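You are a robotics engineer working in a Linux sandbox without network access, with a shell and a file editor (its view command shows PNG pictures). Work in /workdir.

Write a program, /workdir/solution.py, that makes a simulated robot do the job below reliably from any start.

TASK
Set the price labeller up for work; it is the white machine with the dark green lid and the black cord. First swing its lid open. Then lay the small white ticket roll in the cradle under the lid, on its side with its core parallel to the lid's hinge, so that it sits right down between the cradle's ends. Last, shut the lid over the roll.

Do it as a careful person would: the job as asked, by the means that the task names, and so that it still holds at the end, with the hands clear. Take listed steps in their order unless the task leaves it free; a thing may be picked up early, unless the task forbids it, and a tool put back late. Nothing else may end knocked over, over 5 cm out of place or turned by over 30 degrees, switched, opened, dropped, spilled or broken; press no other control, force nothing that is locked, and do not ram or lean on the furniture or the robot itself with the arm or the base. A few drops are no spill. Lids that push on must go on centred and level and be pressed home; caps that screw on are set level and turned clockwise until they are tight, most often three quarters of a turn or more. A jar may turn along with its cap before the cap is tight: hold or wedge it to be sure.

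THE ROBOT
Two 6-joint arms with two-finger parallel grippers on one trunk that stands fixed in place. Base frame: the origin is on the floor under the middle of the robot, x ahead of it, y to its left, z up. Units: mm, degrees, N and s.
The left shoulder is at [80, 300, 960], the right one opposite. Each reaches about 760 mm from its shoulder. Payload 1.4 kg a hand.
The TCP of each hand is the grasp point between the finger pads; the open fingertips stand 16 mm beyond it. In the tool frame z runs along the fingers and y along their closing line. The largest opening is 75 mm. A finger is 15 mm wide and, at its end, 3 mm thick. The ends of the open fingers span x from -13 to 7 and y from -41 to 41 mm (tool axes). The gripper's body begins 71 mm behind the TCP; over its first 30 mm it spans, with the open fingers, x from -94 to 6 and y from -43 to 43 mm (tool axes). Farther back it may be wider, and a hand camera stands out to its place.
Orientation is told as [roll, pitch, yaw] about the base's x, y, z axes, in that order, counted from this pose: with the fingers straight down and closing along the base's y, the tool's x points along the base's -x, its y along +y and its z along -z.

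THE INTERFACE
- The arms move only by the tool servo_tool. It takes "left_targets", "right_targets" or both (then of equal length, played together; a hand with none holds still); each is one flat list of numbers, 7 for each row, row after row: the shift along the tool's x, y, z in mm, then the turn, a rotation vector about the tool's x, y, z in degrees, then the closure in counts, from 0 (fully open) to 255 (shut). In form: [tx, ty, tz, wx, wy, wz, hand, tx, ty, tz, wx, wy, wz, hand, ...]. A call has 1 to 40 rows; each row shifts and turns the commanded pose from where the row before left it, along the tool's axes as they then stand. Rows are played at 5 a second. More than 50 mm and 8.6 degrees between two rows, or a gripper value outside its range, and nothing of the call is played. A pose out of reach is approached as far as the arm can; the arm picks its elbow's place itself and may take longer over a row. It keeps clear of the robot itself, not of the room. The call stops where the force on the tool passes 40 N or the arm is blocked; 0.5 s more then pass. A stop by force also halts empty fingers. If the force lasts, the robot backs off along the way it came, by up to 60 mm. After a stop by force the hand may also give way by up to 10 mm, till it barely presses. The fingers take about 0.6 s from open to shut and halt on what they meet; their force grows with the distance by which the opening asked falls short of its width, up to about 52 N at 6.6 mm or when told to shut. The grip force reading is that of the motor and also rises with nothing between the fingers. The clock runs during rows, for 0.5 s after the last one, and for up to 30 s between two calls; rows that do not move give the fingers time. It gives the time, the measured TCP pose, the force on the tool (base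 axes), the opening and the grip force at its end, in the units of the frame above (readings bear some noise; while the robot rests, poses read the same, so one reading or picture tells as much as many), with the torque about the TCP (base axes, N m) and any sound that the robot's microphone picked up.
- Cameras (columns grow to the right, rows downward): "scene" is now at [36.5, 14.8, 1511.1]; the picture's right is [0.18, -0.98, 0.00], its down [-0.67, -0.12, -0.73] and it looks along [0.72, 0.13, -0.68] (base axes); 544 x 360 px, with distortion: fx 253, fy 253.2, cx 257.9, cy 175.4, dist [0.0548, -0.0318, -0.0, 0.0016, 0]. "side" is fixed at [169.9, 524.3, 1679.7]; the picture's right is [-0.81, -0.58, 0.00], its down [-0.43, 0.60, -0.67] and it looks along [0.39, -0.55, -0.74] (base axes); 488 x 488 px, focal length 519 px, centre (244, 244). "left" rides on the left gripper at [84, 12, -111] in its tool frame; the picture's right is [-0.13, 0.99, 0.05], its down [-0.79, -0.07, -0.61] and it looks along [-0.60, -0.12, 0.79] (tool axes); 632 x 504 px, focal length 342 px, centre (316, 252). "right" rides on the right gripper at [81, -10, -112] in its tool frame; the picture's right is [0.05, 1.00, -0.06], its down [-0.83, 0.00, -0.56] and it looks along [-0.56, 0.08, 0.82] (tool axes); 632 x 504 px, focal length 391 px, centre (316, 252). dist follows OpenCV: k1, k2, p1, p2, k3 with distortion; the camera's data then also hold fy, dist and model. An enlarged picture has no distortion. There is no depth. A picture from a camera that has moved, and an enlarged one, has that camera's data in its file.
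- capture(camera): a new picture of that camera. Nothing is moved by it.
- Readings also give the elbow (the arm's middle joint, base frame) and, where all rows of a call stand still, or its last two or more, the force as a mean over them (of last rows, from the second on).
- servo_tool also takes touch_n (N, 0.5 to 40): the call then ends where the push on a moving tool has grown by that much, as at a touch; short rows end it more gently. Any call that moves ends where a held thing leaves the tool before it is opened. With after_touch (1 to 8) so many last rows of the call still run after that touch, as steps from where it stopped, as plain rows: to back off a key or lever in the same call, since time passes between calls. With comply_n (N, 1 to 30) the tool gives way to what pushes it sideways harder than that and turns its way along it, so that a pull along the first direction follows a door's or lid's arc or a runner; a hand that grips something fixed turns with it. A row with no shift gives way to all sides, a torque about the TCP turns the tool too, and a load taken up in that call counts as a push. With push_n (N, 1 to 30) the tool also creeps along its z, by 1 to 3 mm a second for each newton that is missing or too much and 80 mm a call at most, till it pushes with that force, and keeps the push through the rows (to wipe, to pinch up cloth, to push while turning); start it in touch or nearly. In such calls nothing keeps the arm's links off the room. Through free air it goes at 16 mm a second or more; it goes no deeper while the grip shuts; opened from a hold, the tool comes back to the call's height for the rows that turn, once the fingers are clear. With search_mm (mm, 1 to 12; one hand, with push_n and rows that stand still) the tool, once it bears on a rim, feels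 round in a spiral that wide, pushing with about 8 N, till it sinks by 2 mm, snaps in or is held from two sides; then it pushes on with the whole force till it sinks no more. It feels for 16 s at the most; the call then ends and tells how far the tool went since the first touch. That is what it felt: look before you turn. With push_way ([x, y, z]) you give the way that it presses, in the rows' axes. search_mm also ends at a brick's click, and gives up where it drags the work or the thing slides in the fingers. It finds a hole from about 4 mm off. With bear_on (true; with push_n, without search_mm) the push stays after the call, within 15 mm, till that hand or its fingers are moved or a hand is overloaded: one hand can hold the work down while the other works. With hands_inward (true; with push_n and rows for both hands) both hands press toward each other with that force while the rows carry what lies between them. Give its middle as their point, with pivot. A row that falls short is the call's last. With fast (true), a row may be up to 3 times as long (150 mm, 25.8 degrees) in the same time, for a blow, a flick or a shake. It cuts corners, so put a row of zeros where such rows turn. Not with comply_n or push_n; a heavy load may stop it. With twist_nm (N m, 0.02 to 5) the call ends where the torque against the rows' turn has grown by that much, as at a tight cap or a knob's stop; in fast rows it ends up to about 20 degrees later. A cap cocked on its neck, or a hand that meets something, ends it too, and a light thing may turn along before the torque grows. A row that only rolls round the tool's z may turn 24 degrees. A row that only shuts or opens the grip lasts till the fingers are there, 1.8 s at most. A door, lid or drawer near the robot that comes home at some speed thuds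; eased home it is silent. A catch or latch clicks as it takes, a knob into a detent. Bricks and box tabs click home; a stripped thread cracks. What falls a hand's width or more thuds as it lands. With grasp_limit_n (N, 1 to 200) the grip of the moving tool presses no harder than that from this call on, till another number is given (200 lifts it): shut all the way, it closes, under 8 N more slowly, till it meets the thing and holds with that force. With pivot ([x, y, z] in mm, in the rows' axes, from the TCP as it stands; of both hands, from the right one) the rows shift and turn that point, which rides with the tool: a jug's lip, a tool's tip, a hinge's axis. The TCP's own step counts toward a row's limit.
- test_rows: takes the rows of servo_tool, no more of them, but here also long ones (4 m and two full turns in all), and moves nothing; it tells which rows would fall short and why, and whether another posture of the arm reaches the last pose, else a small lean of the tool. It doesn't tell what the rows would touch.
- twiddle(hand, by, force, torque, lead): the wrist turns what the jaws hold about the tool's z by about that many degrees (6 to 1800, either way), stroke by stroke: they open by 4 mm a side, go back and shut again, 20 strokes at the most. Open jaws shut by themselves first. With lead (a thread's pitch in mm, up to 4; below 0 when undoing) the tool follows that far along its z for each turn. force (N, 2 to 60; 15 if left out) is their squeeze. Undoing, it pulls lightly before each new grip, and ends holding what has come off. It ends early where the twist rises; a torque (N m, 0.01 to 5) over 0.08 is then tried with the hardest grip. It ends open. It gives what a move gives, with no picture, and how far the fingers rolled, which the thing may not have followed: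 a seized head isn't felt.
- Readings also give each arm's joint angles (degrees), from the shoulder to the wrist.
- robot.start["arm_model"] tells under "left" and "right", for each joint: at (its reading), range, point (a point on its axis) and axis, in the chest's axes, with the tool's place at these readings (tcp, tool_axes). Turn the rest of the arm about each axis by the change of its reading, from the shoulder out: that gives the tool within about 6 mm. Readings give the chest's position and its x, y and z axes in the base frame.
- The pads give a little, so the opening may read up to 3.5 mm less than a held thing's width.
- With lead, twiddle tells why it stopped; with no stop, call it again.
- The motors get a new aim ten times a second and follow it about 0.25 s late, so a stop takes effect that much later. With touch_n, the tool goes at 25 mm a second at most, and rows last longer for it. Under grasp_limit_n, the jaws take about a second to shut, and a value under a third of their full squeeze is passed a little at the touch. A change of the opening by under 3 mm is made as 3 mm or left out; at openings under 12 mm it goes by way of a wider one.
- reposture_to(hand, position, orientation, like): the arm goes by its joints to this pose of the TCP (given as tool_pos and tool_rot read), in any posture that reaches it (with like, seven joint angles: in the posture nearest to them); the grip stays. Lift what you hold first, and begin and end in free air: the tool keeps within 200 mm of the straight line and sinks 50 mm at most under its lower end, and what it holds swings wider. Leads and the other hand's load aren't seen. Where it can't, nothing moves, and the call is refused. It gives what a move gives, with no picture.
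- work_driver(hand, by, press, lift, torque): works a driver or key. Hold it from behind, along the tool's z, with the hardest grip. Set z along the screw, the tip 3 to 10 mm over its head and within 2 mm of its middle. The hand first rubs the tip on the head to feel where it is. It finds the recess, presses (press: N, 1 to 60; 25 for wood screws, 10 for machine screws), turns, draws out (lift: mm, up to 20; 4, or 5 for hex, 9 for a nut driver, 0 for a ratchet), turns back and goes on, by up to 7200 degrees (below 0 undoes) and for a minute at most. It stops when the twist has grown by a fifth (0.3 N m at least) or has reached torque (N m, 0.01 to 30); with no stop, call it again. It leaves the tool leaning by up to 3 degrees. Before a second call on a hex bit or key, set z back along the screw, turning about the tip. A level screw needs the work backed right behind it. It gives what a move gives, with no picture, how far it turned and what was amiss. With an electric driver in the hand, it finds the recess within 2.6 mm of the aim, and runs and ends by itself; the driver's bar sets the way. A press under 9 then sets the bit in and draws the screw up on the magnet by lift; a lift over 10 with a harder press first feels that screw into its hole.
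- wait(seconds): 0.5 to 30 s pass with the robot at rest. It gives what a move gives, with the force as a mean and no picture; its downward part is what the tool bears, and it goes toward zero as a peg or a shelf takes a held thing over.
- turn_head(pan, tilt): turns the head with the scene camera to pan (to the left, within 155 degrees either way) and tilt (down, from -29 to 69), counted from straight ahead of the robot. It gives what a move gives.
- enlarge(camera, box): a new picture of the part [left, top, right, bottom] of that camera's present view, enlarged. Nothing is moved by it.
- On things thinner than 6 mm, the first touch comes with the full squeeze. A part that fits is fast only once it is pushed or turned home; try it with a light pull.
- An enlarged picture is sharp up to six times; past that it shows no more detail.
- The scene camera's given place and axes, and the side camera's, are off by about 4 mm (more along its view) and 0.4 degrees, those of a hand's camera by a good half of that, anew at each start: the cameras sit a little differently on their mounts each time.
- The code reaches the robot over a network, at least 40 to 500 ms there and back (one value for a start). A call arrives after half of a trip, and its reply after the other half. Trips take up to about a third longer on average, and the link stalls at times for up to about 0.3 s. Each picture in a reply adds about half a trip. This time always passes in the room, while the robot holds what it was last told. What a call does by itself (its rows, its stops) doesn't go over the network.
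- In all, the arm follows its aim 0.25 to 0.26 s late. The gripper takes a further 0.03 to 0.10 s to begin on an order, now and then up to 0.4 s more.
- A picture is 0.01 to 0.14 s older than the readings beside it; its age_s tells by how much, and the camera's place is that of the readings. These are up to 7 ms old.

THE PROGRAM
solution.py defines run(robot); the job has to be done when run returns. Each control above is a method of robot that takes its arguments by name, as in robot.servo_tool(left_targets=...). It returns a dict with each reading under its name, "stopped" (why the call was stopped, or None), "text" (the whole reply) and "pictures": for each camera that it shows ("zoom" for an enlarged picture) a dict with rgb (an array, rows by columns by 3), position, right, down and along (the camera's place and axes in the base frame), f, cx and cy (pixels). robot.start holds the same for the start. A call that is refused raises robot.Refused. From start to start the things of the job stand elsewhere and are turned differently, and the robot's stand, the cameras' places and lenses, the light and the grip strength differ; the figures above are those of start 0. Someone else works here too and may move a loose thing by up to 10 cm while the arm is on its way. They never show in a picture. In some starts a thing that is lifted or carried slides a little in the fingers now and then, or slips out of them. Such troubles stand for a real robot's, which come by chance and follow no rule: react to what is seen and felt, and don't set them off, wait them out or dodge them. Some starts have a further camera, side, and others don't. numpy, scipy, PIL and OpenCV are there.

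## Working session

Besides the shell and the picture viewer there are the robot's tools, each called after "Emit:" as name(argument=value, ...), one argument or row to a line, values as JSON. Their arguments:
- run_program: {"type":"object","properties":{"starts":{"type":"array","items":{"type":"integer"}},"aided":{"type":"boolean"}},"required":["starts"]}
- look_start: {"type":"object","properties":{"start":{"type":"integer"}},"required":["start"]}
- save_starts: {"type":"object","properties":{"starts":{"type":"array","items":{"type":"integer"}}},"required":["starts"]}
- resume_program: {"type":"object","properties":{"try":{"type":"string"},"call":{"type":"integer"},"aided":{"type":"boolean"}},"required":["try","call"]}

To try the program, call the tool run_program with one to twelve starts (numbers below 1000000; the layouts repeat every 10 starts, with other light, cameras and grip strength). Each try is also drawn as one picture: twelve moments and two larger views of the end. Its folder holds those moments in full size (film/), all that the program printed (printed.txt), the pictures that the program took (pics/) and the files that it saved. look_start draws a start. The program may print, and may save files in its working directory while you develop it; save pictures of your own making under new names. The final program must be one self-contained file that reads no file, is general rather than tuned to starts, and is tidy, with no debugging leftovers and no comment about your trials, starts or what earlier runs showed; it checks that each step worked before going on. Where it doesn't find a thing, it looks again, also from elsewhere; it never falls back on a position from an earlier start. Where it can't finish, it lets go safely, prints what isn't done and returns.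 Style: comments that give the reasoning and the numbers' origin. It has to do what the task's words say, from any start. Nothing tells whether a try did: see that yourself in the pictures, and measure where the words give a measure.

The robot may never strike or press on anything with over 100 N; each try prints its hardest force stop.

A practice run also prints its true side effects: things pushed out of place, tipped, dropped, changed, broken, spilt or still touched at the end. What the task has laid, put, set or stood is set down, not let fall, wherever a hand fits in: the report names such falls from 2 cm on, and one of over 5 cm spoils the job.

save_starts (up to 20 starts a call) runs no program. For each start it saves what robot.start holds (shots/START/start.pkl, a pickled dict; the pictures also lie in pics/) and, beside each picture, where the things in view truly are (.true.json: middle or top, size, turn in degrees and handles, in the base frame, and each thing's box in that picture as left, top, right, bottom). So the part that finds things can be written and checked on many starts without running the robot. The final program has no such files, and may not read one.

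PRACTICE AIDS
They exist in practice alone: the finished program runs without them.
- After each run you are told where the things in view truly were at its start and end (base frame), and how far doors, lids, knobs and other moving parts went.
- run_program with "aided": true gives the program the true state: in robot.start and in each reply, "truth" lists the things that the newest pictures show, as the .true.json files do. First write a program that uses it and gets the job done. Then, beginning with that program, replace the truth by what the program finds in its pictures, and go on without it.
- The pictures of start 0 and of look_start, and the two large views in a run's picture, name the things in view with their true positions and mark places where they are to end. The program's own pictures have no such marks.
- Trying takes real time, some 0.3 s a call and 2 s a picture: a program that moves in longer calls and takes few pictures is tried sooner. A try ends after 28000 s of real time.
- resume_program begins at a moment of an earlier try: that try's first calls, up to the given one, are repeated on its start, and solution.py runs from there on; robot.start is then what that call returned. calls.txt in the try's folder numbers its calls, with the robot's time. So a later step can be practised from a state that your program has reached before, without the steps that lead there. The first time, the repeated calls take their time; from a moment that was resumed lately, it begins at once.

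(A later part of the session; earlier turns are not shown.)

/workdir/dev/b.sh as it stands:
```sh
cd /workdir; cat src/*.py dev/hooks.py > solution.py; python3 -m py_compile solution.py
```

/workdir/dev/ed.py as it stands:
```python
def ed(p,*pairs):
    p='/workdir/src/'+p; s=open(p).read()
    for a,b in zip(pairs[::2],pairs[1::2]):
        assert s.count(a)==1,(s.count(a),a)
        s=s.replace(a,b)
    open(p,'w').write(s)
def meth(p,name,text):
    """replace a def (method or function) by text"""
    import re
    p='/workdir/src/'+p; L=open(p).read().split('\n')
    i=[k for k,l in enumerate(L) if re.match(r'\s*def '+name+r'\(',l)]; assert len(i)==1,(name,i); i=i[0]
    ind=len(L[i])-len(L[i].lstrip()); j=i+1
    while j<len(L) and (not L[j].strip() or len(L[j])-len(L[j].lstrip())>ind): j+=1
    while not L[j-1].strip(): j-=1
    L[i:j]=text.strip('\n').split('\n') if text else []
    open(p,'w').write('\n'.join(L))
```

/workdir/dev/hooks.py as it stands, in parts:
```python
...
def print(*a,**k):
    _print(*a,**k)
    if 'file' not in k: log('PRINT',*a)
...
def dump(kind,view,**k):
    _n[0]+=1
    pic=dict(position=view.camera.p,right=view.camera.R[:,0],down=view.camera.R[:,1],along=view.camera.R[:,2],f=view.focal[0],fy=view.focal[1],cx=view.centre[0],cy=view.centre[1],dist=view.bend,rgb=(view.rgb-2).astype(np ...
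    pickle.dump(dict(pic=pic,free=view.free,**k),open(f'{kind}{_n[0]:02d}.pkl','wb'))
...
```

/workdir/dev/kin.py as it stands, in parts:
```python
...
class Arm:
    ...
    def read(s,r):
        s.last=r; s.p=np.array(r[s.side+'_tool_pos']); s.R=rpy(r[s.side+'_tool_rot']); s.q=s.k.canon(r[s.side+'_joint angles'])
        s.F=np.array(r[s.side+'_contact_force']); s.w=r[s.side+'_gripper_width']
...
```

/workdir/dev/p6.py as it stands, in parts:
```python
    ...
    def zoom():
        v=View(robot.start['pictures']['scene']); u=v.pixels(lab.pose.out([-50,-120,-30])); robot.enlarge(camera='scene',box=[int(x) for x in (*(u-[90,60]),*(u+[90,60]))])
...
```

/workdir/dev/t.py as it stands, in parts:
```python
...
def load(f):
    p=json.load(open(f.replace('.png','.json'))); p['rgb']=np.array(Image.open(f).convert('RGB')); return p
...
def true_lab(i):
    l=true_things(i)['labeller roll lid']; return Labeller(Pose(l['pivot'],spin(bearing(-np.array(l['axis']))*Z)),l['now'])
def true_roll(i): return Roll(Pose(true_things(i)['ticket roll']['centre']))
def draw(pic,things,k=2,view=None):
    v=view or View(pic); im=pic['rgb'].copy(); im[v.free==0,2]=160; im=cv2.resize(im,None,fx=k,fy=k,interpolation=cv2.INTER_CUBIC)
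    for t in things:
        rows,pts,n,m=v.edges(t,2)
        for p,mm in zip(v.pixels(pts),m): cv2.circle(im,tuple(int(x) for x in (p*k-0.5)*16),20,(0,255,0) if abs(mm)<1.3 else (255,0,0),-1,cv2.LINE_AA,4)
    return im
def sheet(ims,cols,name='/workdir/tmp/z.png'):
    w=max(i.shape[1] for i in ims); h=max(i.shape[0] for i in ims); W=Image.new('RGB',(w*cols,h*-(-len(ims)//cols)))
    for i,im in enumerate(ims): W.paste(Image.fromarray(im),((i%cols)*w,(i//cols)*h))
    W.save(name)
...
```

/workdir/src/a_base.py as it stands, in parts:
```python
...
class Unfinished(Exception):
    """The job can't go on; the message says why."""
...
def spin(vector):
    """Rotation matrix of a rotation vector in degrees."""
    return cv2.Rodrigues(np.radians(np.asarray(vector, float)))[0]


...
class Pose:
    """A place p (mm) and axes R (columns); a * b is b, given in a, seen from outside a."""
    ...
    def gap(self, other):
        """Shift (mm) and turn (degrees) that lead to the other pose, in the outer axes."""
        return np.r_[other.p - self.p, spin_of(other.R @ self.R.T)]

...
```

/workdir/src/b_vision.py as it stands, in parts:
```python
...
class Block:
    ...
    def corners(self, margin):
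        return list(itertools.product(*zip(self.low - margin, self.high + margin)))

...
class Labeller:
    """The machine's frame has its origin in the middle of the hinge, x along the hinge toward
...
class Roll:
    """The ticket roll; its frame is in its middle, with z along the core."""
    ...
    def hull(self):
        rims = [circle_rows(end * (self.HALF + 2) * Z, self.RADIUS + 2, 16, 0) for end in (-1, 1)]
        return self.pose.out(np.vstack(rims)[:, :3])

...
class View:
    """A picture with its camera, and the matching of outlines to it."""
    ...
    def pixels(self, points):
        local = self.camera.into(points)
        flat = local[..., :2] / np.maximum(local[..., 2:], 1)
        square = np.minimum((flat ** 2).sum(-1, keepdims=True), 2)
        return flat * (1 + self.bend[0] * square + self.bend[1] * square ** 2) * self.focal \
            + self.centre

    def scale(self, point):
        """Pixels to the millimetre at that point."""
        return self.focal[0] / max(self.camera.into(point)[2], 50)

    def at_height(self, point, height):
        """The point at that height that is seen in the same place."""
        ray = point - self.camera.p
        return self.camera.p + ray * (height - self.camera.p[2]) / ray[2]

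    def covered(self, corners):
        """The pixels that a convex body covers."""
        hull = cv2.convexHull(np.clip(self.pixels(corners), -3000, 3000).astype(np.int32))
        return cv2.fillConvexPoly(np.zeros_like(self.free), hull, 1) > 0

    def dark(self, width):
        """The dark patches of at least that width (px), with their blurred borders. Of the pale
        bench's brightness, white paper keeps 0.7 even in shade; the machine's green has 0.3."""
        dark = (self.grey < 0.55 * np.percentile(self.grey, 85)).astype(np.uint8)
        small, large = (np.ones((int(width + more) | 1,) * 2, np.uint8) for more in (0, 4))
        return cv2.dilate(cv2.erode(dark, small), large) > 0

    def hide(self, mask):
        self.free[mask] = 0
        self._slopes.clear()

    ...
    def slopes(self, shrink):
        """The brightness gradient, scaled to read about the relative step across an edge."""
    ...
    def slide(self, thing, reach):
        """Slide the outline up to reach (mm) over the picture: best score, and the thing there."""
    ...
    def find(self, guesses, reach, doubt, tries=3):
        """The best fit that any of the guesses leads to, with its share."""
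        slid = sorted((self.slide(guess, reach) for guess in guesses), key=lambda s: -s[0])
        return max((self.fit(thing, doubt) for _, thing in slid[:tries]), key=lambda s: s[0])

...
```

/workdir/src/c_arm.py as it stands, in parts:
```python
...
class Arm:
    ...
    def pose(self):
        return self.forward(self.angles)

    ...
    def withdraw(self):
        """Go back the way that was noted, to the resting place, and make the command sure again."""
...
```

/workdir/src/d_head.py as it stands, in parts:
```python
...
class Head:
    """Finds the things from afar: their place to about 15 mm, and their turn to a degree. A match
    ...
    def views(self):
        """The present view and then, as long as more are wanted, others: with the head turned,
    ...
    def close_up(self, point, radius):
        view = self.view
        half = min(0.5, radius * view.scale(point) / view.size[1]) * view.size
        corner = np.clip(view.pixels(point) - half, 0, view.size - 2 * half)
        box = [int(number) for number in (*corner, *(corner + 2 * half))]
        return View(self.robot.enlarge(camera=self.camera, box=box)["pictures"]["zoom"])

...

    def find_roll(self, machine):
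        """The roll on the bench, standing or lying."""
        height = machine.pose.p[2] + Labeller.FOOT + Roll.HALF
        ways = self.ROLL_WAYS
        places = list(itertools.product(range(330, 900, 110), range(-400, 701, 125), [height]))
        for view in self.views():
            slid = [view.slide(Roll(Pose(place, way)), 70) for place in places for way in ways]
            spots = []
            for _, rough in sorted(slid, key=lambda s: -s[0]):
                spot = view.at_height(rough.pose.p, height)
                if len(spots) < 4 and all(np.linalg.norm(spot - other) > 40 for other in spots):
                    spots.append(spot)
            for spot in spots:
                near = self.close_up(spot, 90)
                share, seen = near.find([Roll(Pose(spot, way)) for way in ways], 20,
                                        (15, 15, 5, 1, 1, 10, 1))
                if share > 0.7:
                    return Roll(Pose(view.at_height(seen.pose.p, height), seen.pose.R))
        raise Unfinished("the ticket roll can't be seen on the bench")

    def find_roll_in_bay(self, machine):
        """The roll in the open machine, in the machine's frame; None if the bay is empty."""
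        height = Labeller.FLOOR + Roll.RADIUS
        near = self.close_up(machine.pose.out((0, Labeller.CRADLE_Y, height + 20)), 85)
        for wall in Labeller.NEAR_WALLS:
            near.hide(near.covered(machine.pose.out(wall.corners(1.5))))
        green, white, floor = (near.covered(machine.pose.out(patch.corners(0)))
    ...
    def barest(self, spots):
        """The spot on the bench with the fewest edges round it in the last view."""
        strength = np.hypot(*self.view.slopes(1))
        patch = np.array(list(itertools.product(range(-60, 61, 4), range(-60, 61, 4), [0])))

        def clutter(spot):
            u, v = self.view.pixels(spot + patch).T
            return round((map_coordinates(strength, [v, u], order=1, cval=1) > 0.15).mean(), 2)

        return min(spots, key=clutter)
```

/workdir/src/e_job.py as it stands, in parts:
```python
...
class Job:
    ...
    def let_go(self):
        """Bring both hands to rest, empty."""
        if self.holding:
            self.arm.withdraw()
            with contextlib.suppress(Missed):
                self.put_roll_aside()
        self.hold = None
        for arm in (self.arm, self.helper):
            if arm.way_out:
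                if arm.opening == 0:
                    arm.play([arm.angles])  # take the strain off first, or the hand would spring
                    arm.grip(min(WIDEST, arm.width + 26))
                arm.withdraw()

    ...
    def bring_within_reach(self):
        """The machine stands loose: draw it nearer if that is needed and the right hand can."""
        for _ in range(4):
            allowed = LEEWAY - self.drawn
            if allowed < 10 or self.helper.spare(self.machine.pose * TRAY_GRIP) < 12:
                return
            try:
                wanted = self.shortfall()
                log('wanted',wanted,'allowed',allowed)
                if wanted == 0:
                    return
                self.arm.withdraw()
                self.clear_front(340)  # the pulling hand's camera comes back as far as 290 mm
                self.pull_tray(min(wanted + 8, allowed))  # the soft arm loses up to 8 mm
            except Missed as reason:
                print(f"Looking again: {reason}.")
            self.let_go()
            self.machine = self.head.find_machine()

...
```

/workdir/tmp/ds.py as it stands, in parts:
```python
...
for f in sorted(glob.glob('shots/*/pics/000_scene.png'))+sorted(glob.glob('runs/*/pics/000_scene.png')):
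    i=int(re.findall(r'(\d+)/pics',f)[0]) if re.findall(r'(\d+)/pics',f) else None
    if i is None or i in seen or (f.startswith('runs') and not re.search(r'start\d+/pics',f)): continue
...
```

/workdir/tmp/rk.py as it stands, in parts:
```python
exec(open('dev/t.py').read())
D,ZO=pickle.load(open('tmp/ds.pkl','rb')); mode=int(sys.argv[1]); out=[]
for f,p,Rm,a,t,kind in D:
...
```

```bash
cd /workdir && cat > tmp/zz.py <<'E'
exec(open('dev/t.py').read())
import re
D,ZO=pickle.load(open('tmp/ds.pkl','rb')); T={z[0]:z for z in ZO}
out=[]
for p in sorted(glob.glob('runs/02*/pics/*zoom.png'))[int(sys.argv[1])::2]:
    i=int(re.findall(r'(\d+)/pics',p)[0]); h=true_roll(i).pose.p[2]
    v=View(load(p)); ray=v.camera.R@np.r_[(v.size/2-v.centre)/v.focal,1]; spot=v.at_height(v.camera.p+ray,h)
    rad=v.size[1]/2/v.scale(spot); m=true_lab(i)
    if p not in T and (abs(rad-90)>4 or np.linalg.norm(v.pixels(m.pose.out((0,-65,-22)))-v.size/2)<90): continue
    share, seen = v.find([Roll(Pose(spot, way)) for way in Head.ROLL_WAYS], 20, (15, 15, 5, 1, 1, 10, 1))
    dk=v.dark(20*v.scale(spot))[v.covered(seen.hull())].mean()
    out.append((p,T[p][3] if p in T else 'false',share,dk,seen.upright,spot,seen.pose.p,seen.pose.R))
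pickle.dump(out,open(f'tmp/zz{sys.argv[1]}.pkl','wb'))
E
python3 tmp/zz.py 0 & python3 tmp/zz.py 1; wait; python3 - <<'E'
exec(open('dev/t.py').read())
o=pickle.load(open('tmp/zz0.pkl','rb'))+pickle.load(open('tmp/zz1.pkl','rb'))
up=sorted([x for x in o if x[1]=='up'],key=lambda x:x[2]); fa=sorted([x for x in o if x[1]=='false'],key=lambda x:-x[2]); ly=[x for x in o if x[1]=='lying']
print(len(up),len(fa),np.percentile([x[2] for x in up],(0,5,50)).tolist(),max(x[3] for x in up))
for x in up[:5]+ly+fa[:12]: print(x[0],x[1],round(x[2],2),round(x[3],2),x[4],x[5])
sheet([cv2.resize(draw(load(x[0]),[Roll(Pose(x[6],x[7]))],1),None,fx=.7,fy=.7,interpolation=cv2.INTER_AREA) for x in up[:3]+ly[:3]+fa[:6]],3)
E
```

```text
109 146 [0.8555555555555555, 0.9055555555555556, 0.9388888888888889] 0.01754775655264327
runs/024_start2001/pics/009_zoom.png up 0.86 0.01 True [476.4  16.  898. ]
runs/021_start14/pics/074_zoom.png up 0.89 0.02 True [647.5 184.8 897. ]
runs/025_start3005/pics/010_zoom.png up 0.89 0.0 True [497.7 -40.  891. ]
runs/021_start10/pics/058_zoom.png up 0.9 0.0 True [611.7  79.1 888. ]
runs/028_start4888/pics/007_zoom.png up 0.91 0.0 True [492.8 126.4 883. ]
runs/022_start10/pics/080_zoom.png lying 0.94 0.0 False [611.9  98.8 888. ]
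runs/022_start22/pics/097_zoom.png lying 0.95 0.01 False [629.4  45.9 895. ]
runs/022_start27/pics/052_zoom.png lying 0.96 0.02 False [659.6 253.1 890. ]
runs/022_start38/pics/055_zoom.png lying 0.97 0.01 False [637.1 218.8 883. ]
runs/020_start16/pics/062_zoom.png false 0.97 0.0 True [454.7 196.2 880. ]
runs/025_start3019/pics/068_zoom.png false 0.97 0.0 True [437.9 190.2 890. ]
runs/020_start10/pics/027_zoom.png false 0.97 0.0 True [482.7  63.7 888. ]
runs/020_start10/pics/077_zoom.png false 0.97 0.0 True [481.8  62.2 888. ]
runs/020_start16/pics/079_zoom.png false 0.97 0.0 True [454.7 196.2 880. ]
runs/020_start13/pics/034_zoom.png false 0.96 0.0 True [494.4 127.7 895. ]
runs/020_start11/pics/033_zoom.png false 0.96 0.0 True [485.2  17.9 898. ]
runs/021_start10/pics/027_zoom.png false 0.96 0.0 True [481.8  62.2 888. ]
runs/020_start10/pics/042_zoom.png false 0.96 0.0 True [482.7  63.7 888. ]
runs/020_start10/pics/057_zoom.png false 0.96 0.0 True [482.7  63.7 888. ]
runs/023_start545/pics/089_zoom.png false 0.96 0.0 True [448.2 188.6 891. ]
runs/023_start767/pics/027_zoom.png false 0.96 0.0 True [515.5 188.6 890. ]
```

View /workdir/tmp/z.png

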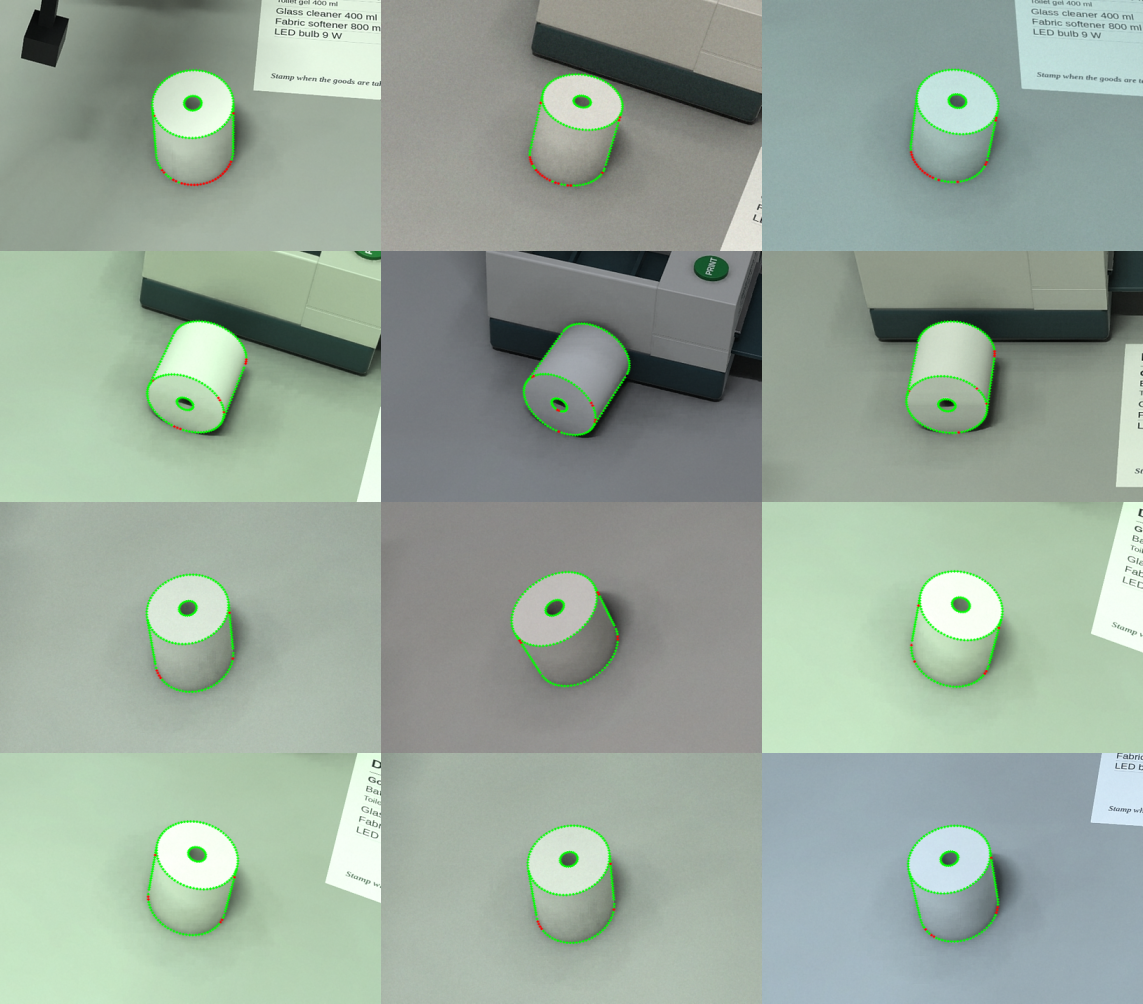

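```bash
cd /workdir && python3 - <<'E'
exec(open('dev/t.py').read())
o=pickle.load(open('tmp/zz0.pkl','rb'))+pickle.load(open('tmp/zz1.pkl','rb'))
fa=sorted([x for x in o if x[1]=='false' and x[2]<.87],key=lambda x:-x[2]); print(len(fa))
for x in fa[:12]: print(x[0],x[1],round(x[2],2),round(x[3],2),x[4],x[5])
E
```

```text
79
runs/024_start2001/pics/029_zoom.png false 0.85 0.0 True [476.4  16.  898. ]
runs/028_start4444/pics/063_zoom.png false 0.68 0.06 False [801.7  95.8 897. ]
runs/028_start4000/pics/009_zoom.png false 0.68 0.13 False [723.1   8.3 888. ]
runs/021_start16/pics/072_zoom.png false 0.62 0.01 False [868.3  72.2 880. ]
runs/023_start656/pics/025_zoom.png false 0.62 0.01 False [856.5  80.  880. ]
runs/023_start545/pics/070_zoom.png false 0.62 0.0 False [845.4 -35.3 891. ]
runs/025_start3012/pics/046_zoom.png false 0.62 0.0 False [819.6 -74.5 895. ]
runs/028_start4222/pics/051_zoom.png false 0.62 0.18 False [843.9 -83.  895. ]
runs/022_start22/pics/096_zoom.png false 0.62 0.0 False [800.5 540.8 895. ]
runs/023_start545/pics/071_zoom.png false 0.61 0.01 False [805.3 -29.1 891. ]
runs/024_start2112/pics/049_zoom.png false 0.61 0.0 False [820.7 550.7 895. ]
runs/028_start4222/pics/056_zoom.png false 0.6 0.0 False [818.5 550.1 895. ]
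```

```bash
cd /workdir && python3 - <<'E'
exec(open('dev/ed.py').read())
meth('d_head.py','find_roll','''
    def find_roll(self, machine):
        """The roll on the bench, standing or lying."""
        height = machine.pose.p[2] + Labeller.FOOT + Roll.HALF
        ways = self.ROLL_WAYS
        places = list(itertools.product(range(330, 800, 110), range(-400, 701, 125), [height]))
        for view in self.views():
            # The machine's edges, and those of dark things, would outdo the roll's faint ones.
            view.hide(view.dark(3 * Roll.BORE * view.scale(machine.pose.p) + 1))
            for block in Labeller.BLOCKS:
                if not block.dark:
                    view.hide(view.covered(machine.pose.out(block.corners(8))))
            slid = [view.slide(Roll(Pose(place, way)), 70) for place in places for way in ways]
            spots = []
            for _, rough in sorted(slid, key=lambda s: -s[0]):
                spot = view.at_height(rough.pose.p, height)
                if len(spots) < 6 and all(np.linalg.norm(spot - other) > 40 for other in spots):
                    spots.append(spot)
            for spot in spots:
                near = self.close_up(spot, 90)
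                share, seen = near.find([Roll(Pose(spot, way)) for way in ways], 20,
                                        (15, 15, 5, 1, 1, 10, 1))
                if share > 0.76:  # a box of its size can match 0.7 of a lying roll's outline
                    return Roll(Pose(view.at_height(seen.pose.p, height), seen.pose.R))
        raise Unfinished("the ticket roll can't be seen on the bench")
''')
ed('d_head.py',"strength = np.hypot(*self.view.slopes(1))","strength = np.where(self.view.free, np.hypot(*self.view.slopes(1)), 1)")
ed('e_job.py','''                if wanted == 0:
                    return
                self.arm.withdraw()
''','''                self.arm.withdraw()
                if wanted == 0:
                    return
''')
E
cat > tmp/fm.py <<'E'
exec(open('dev/t.py').read())
D,ZO=pickle.load(open('tmp/ds.pkl','rb')); out=[]
guesses = [Labeller(Pose((x, y, 960), spin(yaw * Z)), angle) for x in (600, 760) for y in range(-150, 501, 130) for yaw in range(-32, 25, 8) for angle in (5, Labeller.FULLY_OPEN)]
for f,p,Rm,a,t,kind in D[int(sys.argv[1])::2]:
    if kind=='up' and a<50: continue
    view=View(load(f)); share,r=view.find(guesses,80,(30, 30, 15, 0.5, 0.5, 8, 10))
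    g=Pose(p,Rm).gap(r.pose); out.append(share)
    if share<.7 or np.linalg.norm(g[:3])>35 or abs(g[5])>3: print(f,round(share,2),g,round(r.angle-a))
print(len(out),np.percentile(out,(0,2,10,50)).round(2).tolist())
E
time (python3 tmp/fm.py 0 > tmp/a1.txt & python3 tmp/fm.py 1 > tmp/a2.txt; wait); cat tmp/a1.txt tmp/a2.txt
```

```text
runs/020_start10/pics/009_scene.png 0.57 [ 3.2 -0.2 -3.7  0.2 -0.  -0.8] -98
runs/020_start11/pics/008_scene.png 0.69 [-0.1  0.5 -2.3 -0.1 -0.1 -0.5] -109
runs/021_start10/pics/009_scene.png 0.58 [ 0.5 -1.7 -2.   0.2  0.  -0.1] -96
runs/021_start22/pics/046_scene.png 0.68 [ 5.7 -1.9 -9.  -0.2  0.1  0. ] -92
runs/022_start10/pics/009_scene.png 0.58 [ 0.7 -1.8 -2.1  0.2  0.  -0. ] -105
runs/023_start101/pics/008_scene.png 0.66 [-1.6 -1.4 -1.6 -0.2  0.   0.2] -106
runs/023_start1090/pics/008_scene.png 0.53 [ 0.2 -1.8 -1.5  0.2  0.2 -0.2] -96
runs/024_start2001/pics/008_scene.png 0.65 [-0.1 -0.7 -2.6 -0.   0.1  0.1] -106
runs/028_start4333/pics/045_scene.png 0.69 [ 7.6  2.3 -8.3  0.2  0.1 -0.9] -105
runs/028_start4000/pics/008_scene.png 0.65 [ 1.3  0.2 -2.5  0.1  0.2  0.1] 1
101 [0.53, 0.58, 0.72, 0.89]
runs/020_start12/pics/047_scene.png 0.66 [ 3.4 -2.1 -6.2 -0.1 -0.   0.5] -91
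runs/020_start14/pics/042_scene.png 0.9 [ 1.6 -1.7 -4.9 -0.  -0.1 -3.6] -105
runs/020_start16/pics/047_scene.png 0.64 [  7.6  -2.1 -11.3   0.   -0.3   1.2] -98
runs/023_start545/pics/051_scene.png 0.91 [ 2.  -7.5  1.8 -0.  -0.   5.3] -96
runs/024_start2223/pics/046_scene.png 0.66 [ 2.5  2.5 -2.9  0.1  0.1 -0.7] -105
runs/024_start2990/pics/008_scene.png 0.67 [-0.4 -2.8 -1.6 -0.1 -0.1 -0.3] -98
runs/025_start2445/pics/051_scene.png 0.92 [  6.6 -10.3  -1.6   0.2   0.    8.1] -97
runs/025_start3005/pics/046_scene.png 0.88 [ 5.3 -5.5 -3.6  0.2  0.2  4.9] -96
runs/025_start3012/pics/045_scene.png 0.64 [ 5.8 -1.5 -8.1 -0.2  0.1 -0. ] -95
runs/025_start3023/pics/046_scene.png 0.68 [ 7.2  1.1 -7.6  0.1 -0.  -0.6] -106
runs/028_start4111/pics/009_scene.png 0.65 [ 5.3  0.5 -7.  -0.  -0.1 -0. ] -108
111 [0.64, 0.65, 0.81, 0.88]
real	2m39.698s
user	5m1.616s
sys	0m0.395s
```

```bash
cd /workdir && sh dev/b.sh
```

```text
(no output)
```

Emit:
run_program(
  starts=[4000,4444,6010,6121,6232,6343,6454,6565,6676,6787,6898,6909],
)

```text
start 4000: the program ran to its end; ended at 102 s after 56 calls; force stops 0; side effects: none; picture: runs/032_start4000/film.png
truly, at the start (base frame, mm): labeller roll lid middle [746.0, 87.0, 976.0], turned to 9.6 degrees (shut 0.0, open 105.0); ticket roll middle [481.0, 62.0, 888.0], turned -97.0 degrees; right bench drawer middle [453.0, 139.0, 740.0], slid to 0.0 (shut 0.0, open 330.0); delivery note middle [604.0, -138.0, 859.0], turned -93.0 degrees; ink pad middle [742.0, -218.0, 867.0], turned -96.0 degrees; print key middle [712.0, 1.0, 961.0], slid to -0.0 (shut 0.0, open 2.0)
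truly, at the end (base frame, mm): labeller roll lid middle [746.0, 86.0, 965.0], turned to -0.0 degrees (shut 0.0, open 105.0); ticket roll middle [734.0, 86.0, 922.0], turned 87.0 degrees; delivery note middle [604.0, -138.0, 859.0], turned -93.0 degrees; ink pad middle [742.0, -218.0, 867.0], turned -96.0 degrees; right bench drawer middle [453.0, 139.0, 740.0], slid to 0.0 (shut 0.0, open 330.0); print key middle [712.0, 1.0, 961.0], slid to -0.0 (shut 0.0, open 2.0); boxed bulb middle [798.0, 626.0, 917.0], turned -94.0 degrees
truly, parts that move: labeller roll lid turns from 0 (shut) to 105 (open) degrees: 9.6 at the start, -0 to 105 on the way, -0 at the end; right bench drawer slides from 0 (shut) to 330 (open) mm: 0 at the start, 0 to 0 on the way, 0 at the end; print key slides from 0 (shut) to 2 (open) mm: -0 at the start, -0 to -0 on the way, -0 at the end; clear key slides from 0 (shut) to 2 (open) mm: -0 at the start, -0 to -0 on the way, -0 at the end; surface spray trigger turns from 0 (shut) to 20 (open) degrees: -0 at the start, -0 to -0 on the way, -0 at the end

start 4444: the program ran to its end; ended at 108 s after 102 calls; force stops 0; side effects: none; picture: runs/032_start4444/film.png
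truly, at the start (base frame, mm): labeller roll lid middle [784.0, 176.0, 975.0], turned to -0.0 degrees (shut 0.0, open 105.0); ticket roll middle [494.0, 93.0, 897.0], turned 117.0 degrees; right bench drawer middle [487.0, 202.0, 750.0], slid to 0.0 (shut 0.0, open 330.0); delivery note middle [663.0, -60.0, 869.0], turned -87.0 degrees
truly, at the end (base frame, mm): labeller roll lid middle [777.0, 258.0, 1039.0], turned to 105.0 degrees (shut 0.0, open 105.0); ticket roll middle [784.0, 177.0, 932.0], turned 97.0 degrees; right bench drawer middle [487.0, 202.0, 750.0], slid to 0.0 (shut 0.0, open 330.0); delivery note middle [663.0, -60.0, 869.0], turned -87.0 degrees; boxed bulb middle [721.0, 725.0, 926.0], turned -114.0 degrees
truly, parts that move: labeller roll lid turns from 0 (shut) to 105 (open) degrees: -0 at the start, -0 to 105 on the way, 105 at the end; right bench drawer slides from 0 (shut) to 330 (open) mm: 0 at the start, 0 to 0 on the way, 0 at the end; print key slides from 0 (shut) to 2 (open) mm: -0 at the start, -0 to -0 on the way, -0 at the end; clear key slides from 0 (shut) to 2 (open) mm: -0 at the start, -0 to -0 on the way, -0 at the end; surface spray trigger turns from 0 (shut) to 20 (open) degrees: -0 at the start, -0 to -0 on the way, -0 at the end
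  return _methods._mean(a, axis=axis, dtype=dtype,
  ret = ret.dtype.type(ret / rcount)
Giving up: the ticket roll can't be seen on the bench. Not done: laying the roll in the cradle; shutting the lid; seeing that the labeller is in its place.

start 6010: the program ran to its end; ended at 142 s after 71 calls; force stops 0; side effects: none; picture: runs/032_start6010/film.png
truly, at the start (base frame, mm): labeller roll lid middle [746.0, 87.0, 976.0], turned to 9.6 degrees (shut 0.0, open 105.0); ticket roll middle [481.0, 62.0, 888.0], turned -97.0 degrees; right bench drawer middle [453.0, 139.0, 740.0], slid to 0.0 (shut 0.0, open 330.0); delivery note middle [604.0, -138.0, 859.0], turned -93.0 degrees; ink pad middle [742.0, -218.0, 867.0], turned -96.0 degrees; print key middle [712.0, 1.0, 961.0], slid to -0.0 (shut 0.0, open 2.0)
truly, at the end (base frame, mm): labeller roll lid middle [746.0, 86.0, 965.0], turned to -0.0 degrees (shut 0.0, open 105.0); ticket roll middle [744.0, 90.0, 922.0], turned 85.0 degrees; delivery note middle [604.0, -138.0, 859.0], turned -93.0 degrees; ink pad middle [742.0, -218.0, 867.0], turned -96.0 degrees; toilet gel cap middle [707.0, 704.0, 1054.0], turned -113.0 degrees; toilet gel bottle middle [707.0, 704.0, 953.0], turned -113.0 degrees; right bench drawer middle [453.0, 139.0, 740.0], slid to 0.0 (shut 0.0, open 330.0); print key middle [712.0, 1.0, 961.0], slid to -0.0 (shut 0.0, open 2.0); boxed bulb middle [798.0, 626.0, 917.0], turned -94.0 degrees
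truly, parts that move: labeller roll lid turns from 0 (shut) to 105 (open) degrees: 9.6 at the start, -0 to 105 on the way, -0 at the end; right bench drawer slides from 0 (shut) to 330 (open) mm: 0 at the start, 0 to 0 on the way, 0 at the end; print key slides from 0 (shut) to 2 (open) mm: -0 at the start, -0 to -0 on the way, -0 at the end; clear key slides from 0 (shut) to 2 (open) mm: -0 at the start, -0 to -0 on the way, -0 at the end; surface spray trigger turns from 0 (shut) to 20 (open) degrees: -0 at the start, -0 to -0 on the way, -0 at the end

start 6121: the program ran to its end; ended at 143 s after 77 calls; force stops 0; side effects: none; picture: runs/032_start6121/film.png
truly, at the start (base frame, mm): labeller roll lid middle [753.0, 69.0, 975.0], turned to -0.0 degrees (shut 0.0, open 105.0); ticket roll middle [481.0, 13.0, 898.0], turned -97.0 degrees; right bench drawer middle [464.0, 143.0, 750.0], slid to 0.0 (shut 0.0, open 330.0); delivery note middle [595.0, -144.0, 869.0], turned -97.0 degrees; ink pad middle [766.0, -186.0, 877.0], turned -88.0 degrees
truly, at the end (base frame, mm): labeller roll lid middle [754.0, 69.0, 975.0], turned to -0.0 degrees (shut 0.0, open 105.0); ticket roll middle [744.0, 74.0, 932.0], turned -97.0 degrees; delivery note middle [595.0, -144.0, 869.0], turned -97.0 degrees; ink pad middle [766.0, -186.0, 877.0], turned -88.0 degrees; boxed bulb middle [767.0, 601.0, 927.0], turned -83.0 degrees; right bench drawer middle [464.0, 143.0, 750.0], slid to 0.0 (shut 0.0, open 330.0); print key middle [714.0, -14.0, 971.0], slid to -0.0 (shut 0.0, open 2.0)
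truly, parts that move: labeller roll lid turns from 0 (shut) to 105 (open) degrees: -0 at the start, -0 to 105 on the way, -0 at the end; right bench drawer slides from 0 (shut) to 330 (open) mm: 0 at the start, 0 to 0 on the way, 0 at the end; print key slides from 0 (shut) to 2 (open) mm: -0 at the start, -0 to -0 on the way, -0 at the end; clear key slides from 0 (shut) to 2 (open) mm: -0 at the start, -0 to -0 on the way, -0 at the end; surface spray trigger turns from 0 (shut) to 20 (open) degrees: -0 at the start, -0 to -0 on the way, -0 at the end

start 6232: the program ran to its end; ended at 150 s after 82 calls; force stops 0; side effects: none; picture: runs/032_start6232/film.png
truly, at the start (base frame, mm): labeller roll lid middle [757.0, 22.0, 992.0], turned to 16.8 degrees (shut 0.0, open 105.0); ticket roll middle [490.0, -1.0, 895.0], turned 79.0 degrees; right bench drawer middle [462.0, 64.0, 748.0], slid to 0.0 (shut 0.0, open 330.0); delivery note middle [621.0, -209.0, 867.0], turned -91.0 degrees; ink pad middle [785.0, -258.0, 875.0], turned -79.0 degrees
truly, at the end (base frame, mm): labeller roll lid middle [732.0, 27.0, 973.0], turned to -0.0 degrees (shut 0.0, open 105.0); ticket roll middle [727.0, 27.0, 930.0], turned -99.0 degrees; delivery note middle [621.0, -209.0, 867.0], turned -91.0 degrees; print key middle [688.0, -53.0, 969.0], slid to -0.0 (shut 0.0, open 2.0); ink pad middle [785.0, -258.0, 875.0], turned -79.0 degrees; boxed bulb middle [802.0, 533.0, 924.0], turned -64.0 degrees; clear key middle [742.0, -62.0, 969.0], slid to -0.0 (shut 0.0, open 2.0)
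truly, parts that move: labeller roll lid turns from 0 (shut) to 105 (open) degrees: 16.8 at the start, -0 to 105 on the way, -0 at the end; right bench drawer slides from 0 (shut) to 330 (open) mm: 0 at the start, 0 to 0 on the way, 0 at the end; print key slides from 0 (shut) to 2 (open) mm: -0 at the start, -0 to -0 on the way, -0 at the end; clear key slides from 0 (shut) to 2 (open) mm: -0 at the start, -0 to -0 on the way, -0 at the end; surface spray trigger turns from 0 (shut) to 20 (open) degrees: -0 at the start, -0 to -0 on the way, -0 at the end

start 6343: the program ran to its end; ended at 130 s after 77 calls; force stops 0; side effects: none; picture: runs/032_start6343/film.png
truly, at the start (base frame, mm): labeller roll lid middle [772.0, 138.0, 973.0], turned to -0.0 degrees (shut 0.0, open 105.0); ticket roll middle [480.0, 130.0, 895.0], turned -54.0 degrees; right bench drawer middle [482.0, 210.0, 748.0], slid to 0.0 (shut 0.0, open 330.0); delivery note middle [614.0, -76.0, 867.0], turned -96.0 degrees; print key middle [732.0, 55.0, 969.0], slid to -0.0 (shut 0.0, open 2.0); ink pad middle [822.0, -117.0, 875.0], turned -91.0 degrees
truly, at the end (base frame, mm): labeller roll lid middle [770.0, 136.0, 973.0], turned to -0.0 degrees (shut 0.0, open 105.0); ticket roll middle [758.0, 139.0, 930.0], turned -96.0 degrees; delivery note middle [614.0, -76.0, 867.0], turned -96.0 degrees; right bench drawer middle [482.0, 210.0, 748.0], slid to 0.0 (shut 0.0, open 330.0)
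truly, parts that move: labeller roll lid turns from 0 (shut) to 105 (open) degrees: -0 at the start, -0 to 105 on the way, -0 at the end; right bench drawer slides from 0 (shut) to 330 (open) mm: 0 at the start, 0 to 0 on the way, 0 at the end; print key slides from 0 (shut) to 2 (open) mm: -0 at the start, -0 to -0 on the way, -0 at the end; clear key slides from 0 (shut) to 2 (open) mm: -0 at the start, -0 to -0 on the way, -0 at the end; surface spray trigger turns from 0 (shut) to 20 (open) degrees: -0 at the start, -0 to -0 on the way, -0 at the end

start 6454: the program ran to its end; ended at 125 s after 65 calls; force stops 0; side effects: none; picture: runs/032_start6454/film.png
truly, at the start (base frame, mm): labeller roll lid middle [784.0, 176.0, 975.0], turned to -0.0 degrees (shut 0.0, open 105.0); ticket roll middle [494.0, 93.0, 897.0], turned 117.0 degrees; right bench drawer middle [487.0, 202.0, 750.0], slid to 0.0 (shut 0.0, open 330.0); delivery note middle [663.0, -60.0, 869.0], turned -87.0 degrees
truly, at the end (base frame, mm): labeller roll lid middle [785.0, 176.0, 975.0], turned to -0.0 degrees (shut 0.0, open 105.0); ticket roll middle [781.0, 178.0, 932.0], turned 93.0 degrees; right bench drawer middle [487.0, 202.0, 750.0], slid to 0.0 (shut 0.0, open 330.0); delivery note middle [663.0, -60.0, 869.0], turned -87.0 degrees; boxed bulb middle [721.0, 725.0, 926.0], turned -114.0 degrees
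truly, parts that move: labeller roll lid turns from 0 (shut) to 105 (open) degrees: -0 at the start, -0 to 105 on the way, -0 at the end; right bench drawer slides from 0 (shut) to 330 (open) mm: 0 at the start, 0 to 0 on the way, 0 at the end; print key slides from 0 (shut) to 2 (open) mm: -0 at the start, -0 to -0 on the way, -0 at the end; clear key slides from 0 (shut) to 2 (open) mm: -0 at the start, -0 to -0 on the way, -0 at the end; surface spray trigger turns from 0 (shut) to 20 (open) degrees: -0 at the start, -0 to -0 on the way, -0 at the end

start 6565: the program ran to its end; ended at 176 s after 80 calls; force stops 0; side effects: none; picture: runs/032_start6565/film.png
truly, at the start (base frame, mm): labeller roll lid middle [768.0, 42.0, 980.0], turned to 10.1 degrees (shut 0.0, open 105.0); ticket roll middle [504.0, -40.0, 891.0], turned 85.0 degrees; delivery note middle [646.0, -195.0, 863.0], turned -87.0 degrees; right bench drawer middle [471.0, 67.0, 743.0], slid to 0.0 (shut 0.0, open 330.0); boxed bulb middle [686.0, 579.0, 920.0], turned -18.0 degrees; ink pad middle [840.0, -254.0, 871.0], turned -79.0 degrees; print key middle [742.0, -47.0, 964.0], slid to -0.0 (shut 0.0, open 2.0)
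truly, at the end (base frame, mm): labeller roll lid middle [741.0, 53.0, 968.0], turned to -0.0 degrees (shut 0.0, open 105.0); ticket roll middle [736.0, 57.0, 926.0], turned 81.0 degrees; delivery note middle [646.0, -195.0, 863.0], turned -87.0 degrees; boxed bulb middle [686.0, 579.0, 920.0], turned -18.0 degrees; toilet gel cap middle [714.0, 676.0, 1057.0], turned -117.0 degrees; print key middle [698.0, -29.0, 964.0], slid to -0.0 (shut 0.0, open 2.0); toilet gel bottle middle [714.0, 676.0, 957.0], turned -117.0 degrees; clear key middle [753.0, -37.0, 964.0], slid to -0.0 (shut 0.0, open 2.0); ink pad middle [840.0, -254.0, 871.0], turned -79.0 degrees
truly, parts that move: labeller roll lid turns from 0 (shut) to 105 (open) degrees: 10.1 at the start, -0 to 105 on the way, -0 at the end; right bench drawer slides from 0 (shut) to 330 (open) mm: 0 at the start, 0 to 0 on the way, 0 at the end; print key slides from 0 (shut) to 2 (open) mm: -0 at the start, -0 to -0 on the way, -0 at the end; clear key slides from 0 (shut) to 2 (open) mm: -0 at the start, -0 to -0 on the way, -0 at the end; surface spray trigger turns from 0 (shut) to 20 (open) degrees: -0 at the start, -0 to -0 on the way, -0 at the end

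start 6676: the program ran to its end; ended at 116 s after 66 calls; force stops 0; side effects: none; picture: runs/032_start6676/film.png
truly, at the start (base frame, mm): labeller roll lid middle [779.0, 154.0, 970.0], turned to 10.9 degrees (shut 0.0, open 105.0); ticket roll middle [487.0, 92.0, 880.0], turned -35.0 degrees; right bench drawer middle [481.0, 157.0, 732.0], slid to 0.0 (shut 0.0, open 330.0); delivery note middle [675.0, -92.0, 852.0], turned -83.0 degrees; print key middle [760.0, 63.0, 953.0], slid to -0.0 (shut 0.0, open 2.0)
truly, at the end (base frame, mm): labeller roll lid middle [780.0, 154.0, 957.0], turned to -0.0 degrees (shut 0.0, open 105.0); ticket roll middle [782.0, 155.0, 914.0], turned -80.0 degrees; delivery note middle [675.0, -92.0, 852.0], turned -83.0 degrees; right bench drawer middle [481.0, 157.0, 732.0], slid to 0.0 (shut 0.0, open 330.0)
truly, parts that move: labeller roll lid turns from 0 (shut) to 105 (open) degrees: 10.9 at the start, -0 to 103.1 on the way, -0 at the end; right bench drawer slides from 0 (shut) to 330 (open) mm: 0 at the start, 0 to 0 on the way, 0 at the end; print key slides from 0 (shut) to 2 (open) mm: -0 at the start, -0 to -0 on the way, -0 at the end; clear key slides from 0 (shut) to 2 (open) mm: -0 at the start, -0 to -0 on the way, -0 at the end; surface spray trigger turns from 0 (shut) to 20 (open) degrees: -0 at the start, -0 to -0 on the way, -0 at the end

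start 6787: the program ran to its end; ended at 114 s after 54 calls; force stops 0; side effects: none; picture: runs/032_start6787/film.png
truly, at the start (base frame, mm): labeller roll lid middle [789.0, 267.0, 967.0], turned to -0.0 degrees (shut 0.0, open 105.0); ticket roll middle [501.0, 182.0, 890.0], turned -177.0 degrees; right bench drawer middle [491.0, 276.0, 742.0], slid to 0.0 (shut 0.0, open 330.0); delivery note middle [682.0, 24.0, 861.0], turned -84.0 degrees; print key middle [768.0, 178.0, 963.0], slid to -0.0 (shut 0.0, open 2.0); clear key middle [823.0, 183.0, 963.0], slid to -0.0 (shut 0.0, open 2.0)
truly, at the end (base frame, mm): labeller roll lid middle [789.0, 266.0, 967.0], turned to -0.0 degrees (shut 0.0, open 105.0); ticket roll middle [797.0, 266.0, 924.0], turned 97.0 degrees; right bench drawer middle [491.0, 276.0, 742.0], slid to 0.0 (shut 0.0, open 330.0); print key middle [769.0, 176.0, 963.0], slid to -0.0 (shut 0.0, open 2.0)
truly, parts that move: labeller roll lid turns from 0 (shut) to 105 (open) degrees: -0 at the start, -0 to 105 on the way, -0 at the end; right bench drawer slides from 0 (shut) to 330 (open) mm: 0 at the start, 0 to 0 on the way, 0 at the end; print key slides from 0 (shut) to 2 (open) mm: -0 at the start, -0 to -0 on the way, -0 at the end; clear key slides from 0 (shut) to 2 (open) mm: -0 at the start, -0 to -0 on the way, -0 at the end; surface spray trigger turns from 0 (shut) to 20 (open) degrees: -0 at the start, -0 to -0 on the way, -0 at the end

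start 6898: the program ran to its end; ended at 92 s after 52 calls; force stops 0; side effects: none; picture: runs/032_start6898/film.png
truly, at the start (base frame, mm): labeller roll lid middle [764.0, 235.0, 960.0], turned to -0.0 degrees (shut 0.0, open 105.0); ticket roll middle [486.0, 123.0, 883.0], turned 112.0 degrees; right bench drawer middle [467.0, 253.0, 735.0], slid to 0.0 (shut 0.0, open 330.0); print key middle [741.0, 147.0, 956.0], slid to -0.0 (shut 0.0, open 2.0); delivery note middle [650.0, -4.0, 854.0], turned -86.0 degrees; clear key middle [796.0, 151.0, 956.0], slid to -0.0 (shut 0.0, open 2.0)
truly, at the end (base frame, mm): labeller roll lid middle [765.0, 235.0, 960.0], turned to -0.0 degrees (shut 0.0, open 105.0); ticket roll middle [762.0, 236.0, 917.0], turned 96.0 degrees; right bench drawer middle [467.0, 253.0, 735.0], slid to 0.0 (shut 0.0, open 330.0); delivery note middle [650.0, -4.0, 854.0], turned -86.0 degrees; print key middle [742.0, 146.0, 956.0], slid to -0.0 (shut 0.0, open 2.0)
truly, parts that move: labeller roll lid turns from 0 (shut) to 105 (open) degrees: -0 at the start, -0 to 105 on the way, -0 at the end; right bench drawer slides from 0 (shut) to 330 (open) mm: 0 at the start, 0 to 0 on the way, 0 at the end; print key slides from 0 (shut) to 2 (open) mm: -0 at the start, -0 to -0 on the way, -0 at the end; clear key slides from 0 (shut) to 2 (open) mm: -0 at the start, -0 to -0 on the way, -0 at the end; surface spray trigger turns from 0 (shut) to 20 (open) degrees: -0 at the start, -0 to -0 on the way, -0 at the end

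start 6909: the program ran to its end; ended at 163 s after 82 calls; force stops 0; side effects: none; picture: runs/032_start6909/film.png
truly, at the start (base frame, mm): labeller roll lid middle [773.0, 14.0, 967.0], turned to -0.0 degrees (shut 0.0, open 105.0); ticket roll middle [487.0, 0.0, 890.0], turned 66.0 degrees; delivery note middle [616.0, -200.0, 862.0], turned -97.0 degrees; right bench drawer middle [484.0, 87.0, 742.0], slid to 0.0 (shut 0.0, open 330.0); ink pad middle [779.0, -255.0, 870.0], turned -95.0 degrees; print key middle [734.0, -69.0, 963.0], slid to -0.0 (shut 0.0, open 2.0)
truly, at the end (base frame, mm): labeller roll lid middle [745.0, 24.0, 967.0], turned to -0.0 degrees (shut 0.0, open 105.0); ticket roll middle [759.0, 20.0, 924.0], turned 76.0 degrees; delivery note middle [616.0, -200.0, 862.0], turned -97.0 degrees; print key middle [692.0, -51.0, 963.0], slid to -0.0 (shut 0.0, open 2.0); ink pad middle [779.0, -255.0, 870.0], turned -95.0 degrees; clear key middle [745.0, -66.0, 963.0], slid to -0.0 (shut 0.0, open 2.0)
truly, parts that move: labeller roll lid turns from 0 (shut) to 105 (open) degrees: -0 at the start, -0 to 105 on the way, -0 at the end; right bench drawer slides from 0 (shut) to 330 (open) mm: 0 at the start, 0 to 0 on the way, 0 at the end; print key slides from 0 (shut) to 2 (open) mm: -0 at the start, -0 to -0 on the way, -0 at the end; clear key slides from 0 (shut) to 2 (open) mm: -0 at the start, -0 to -0 on the way, -0 at the end; surface spray trigger turns from 0 (shut) to 20 (open) degrees: -0 at the start, -0 to -0 on the way, -0 at the end
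```

```bash
cd /workdir && python3 dev/s.py 029 | cut -c1-420
```

```text
(no output)
```

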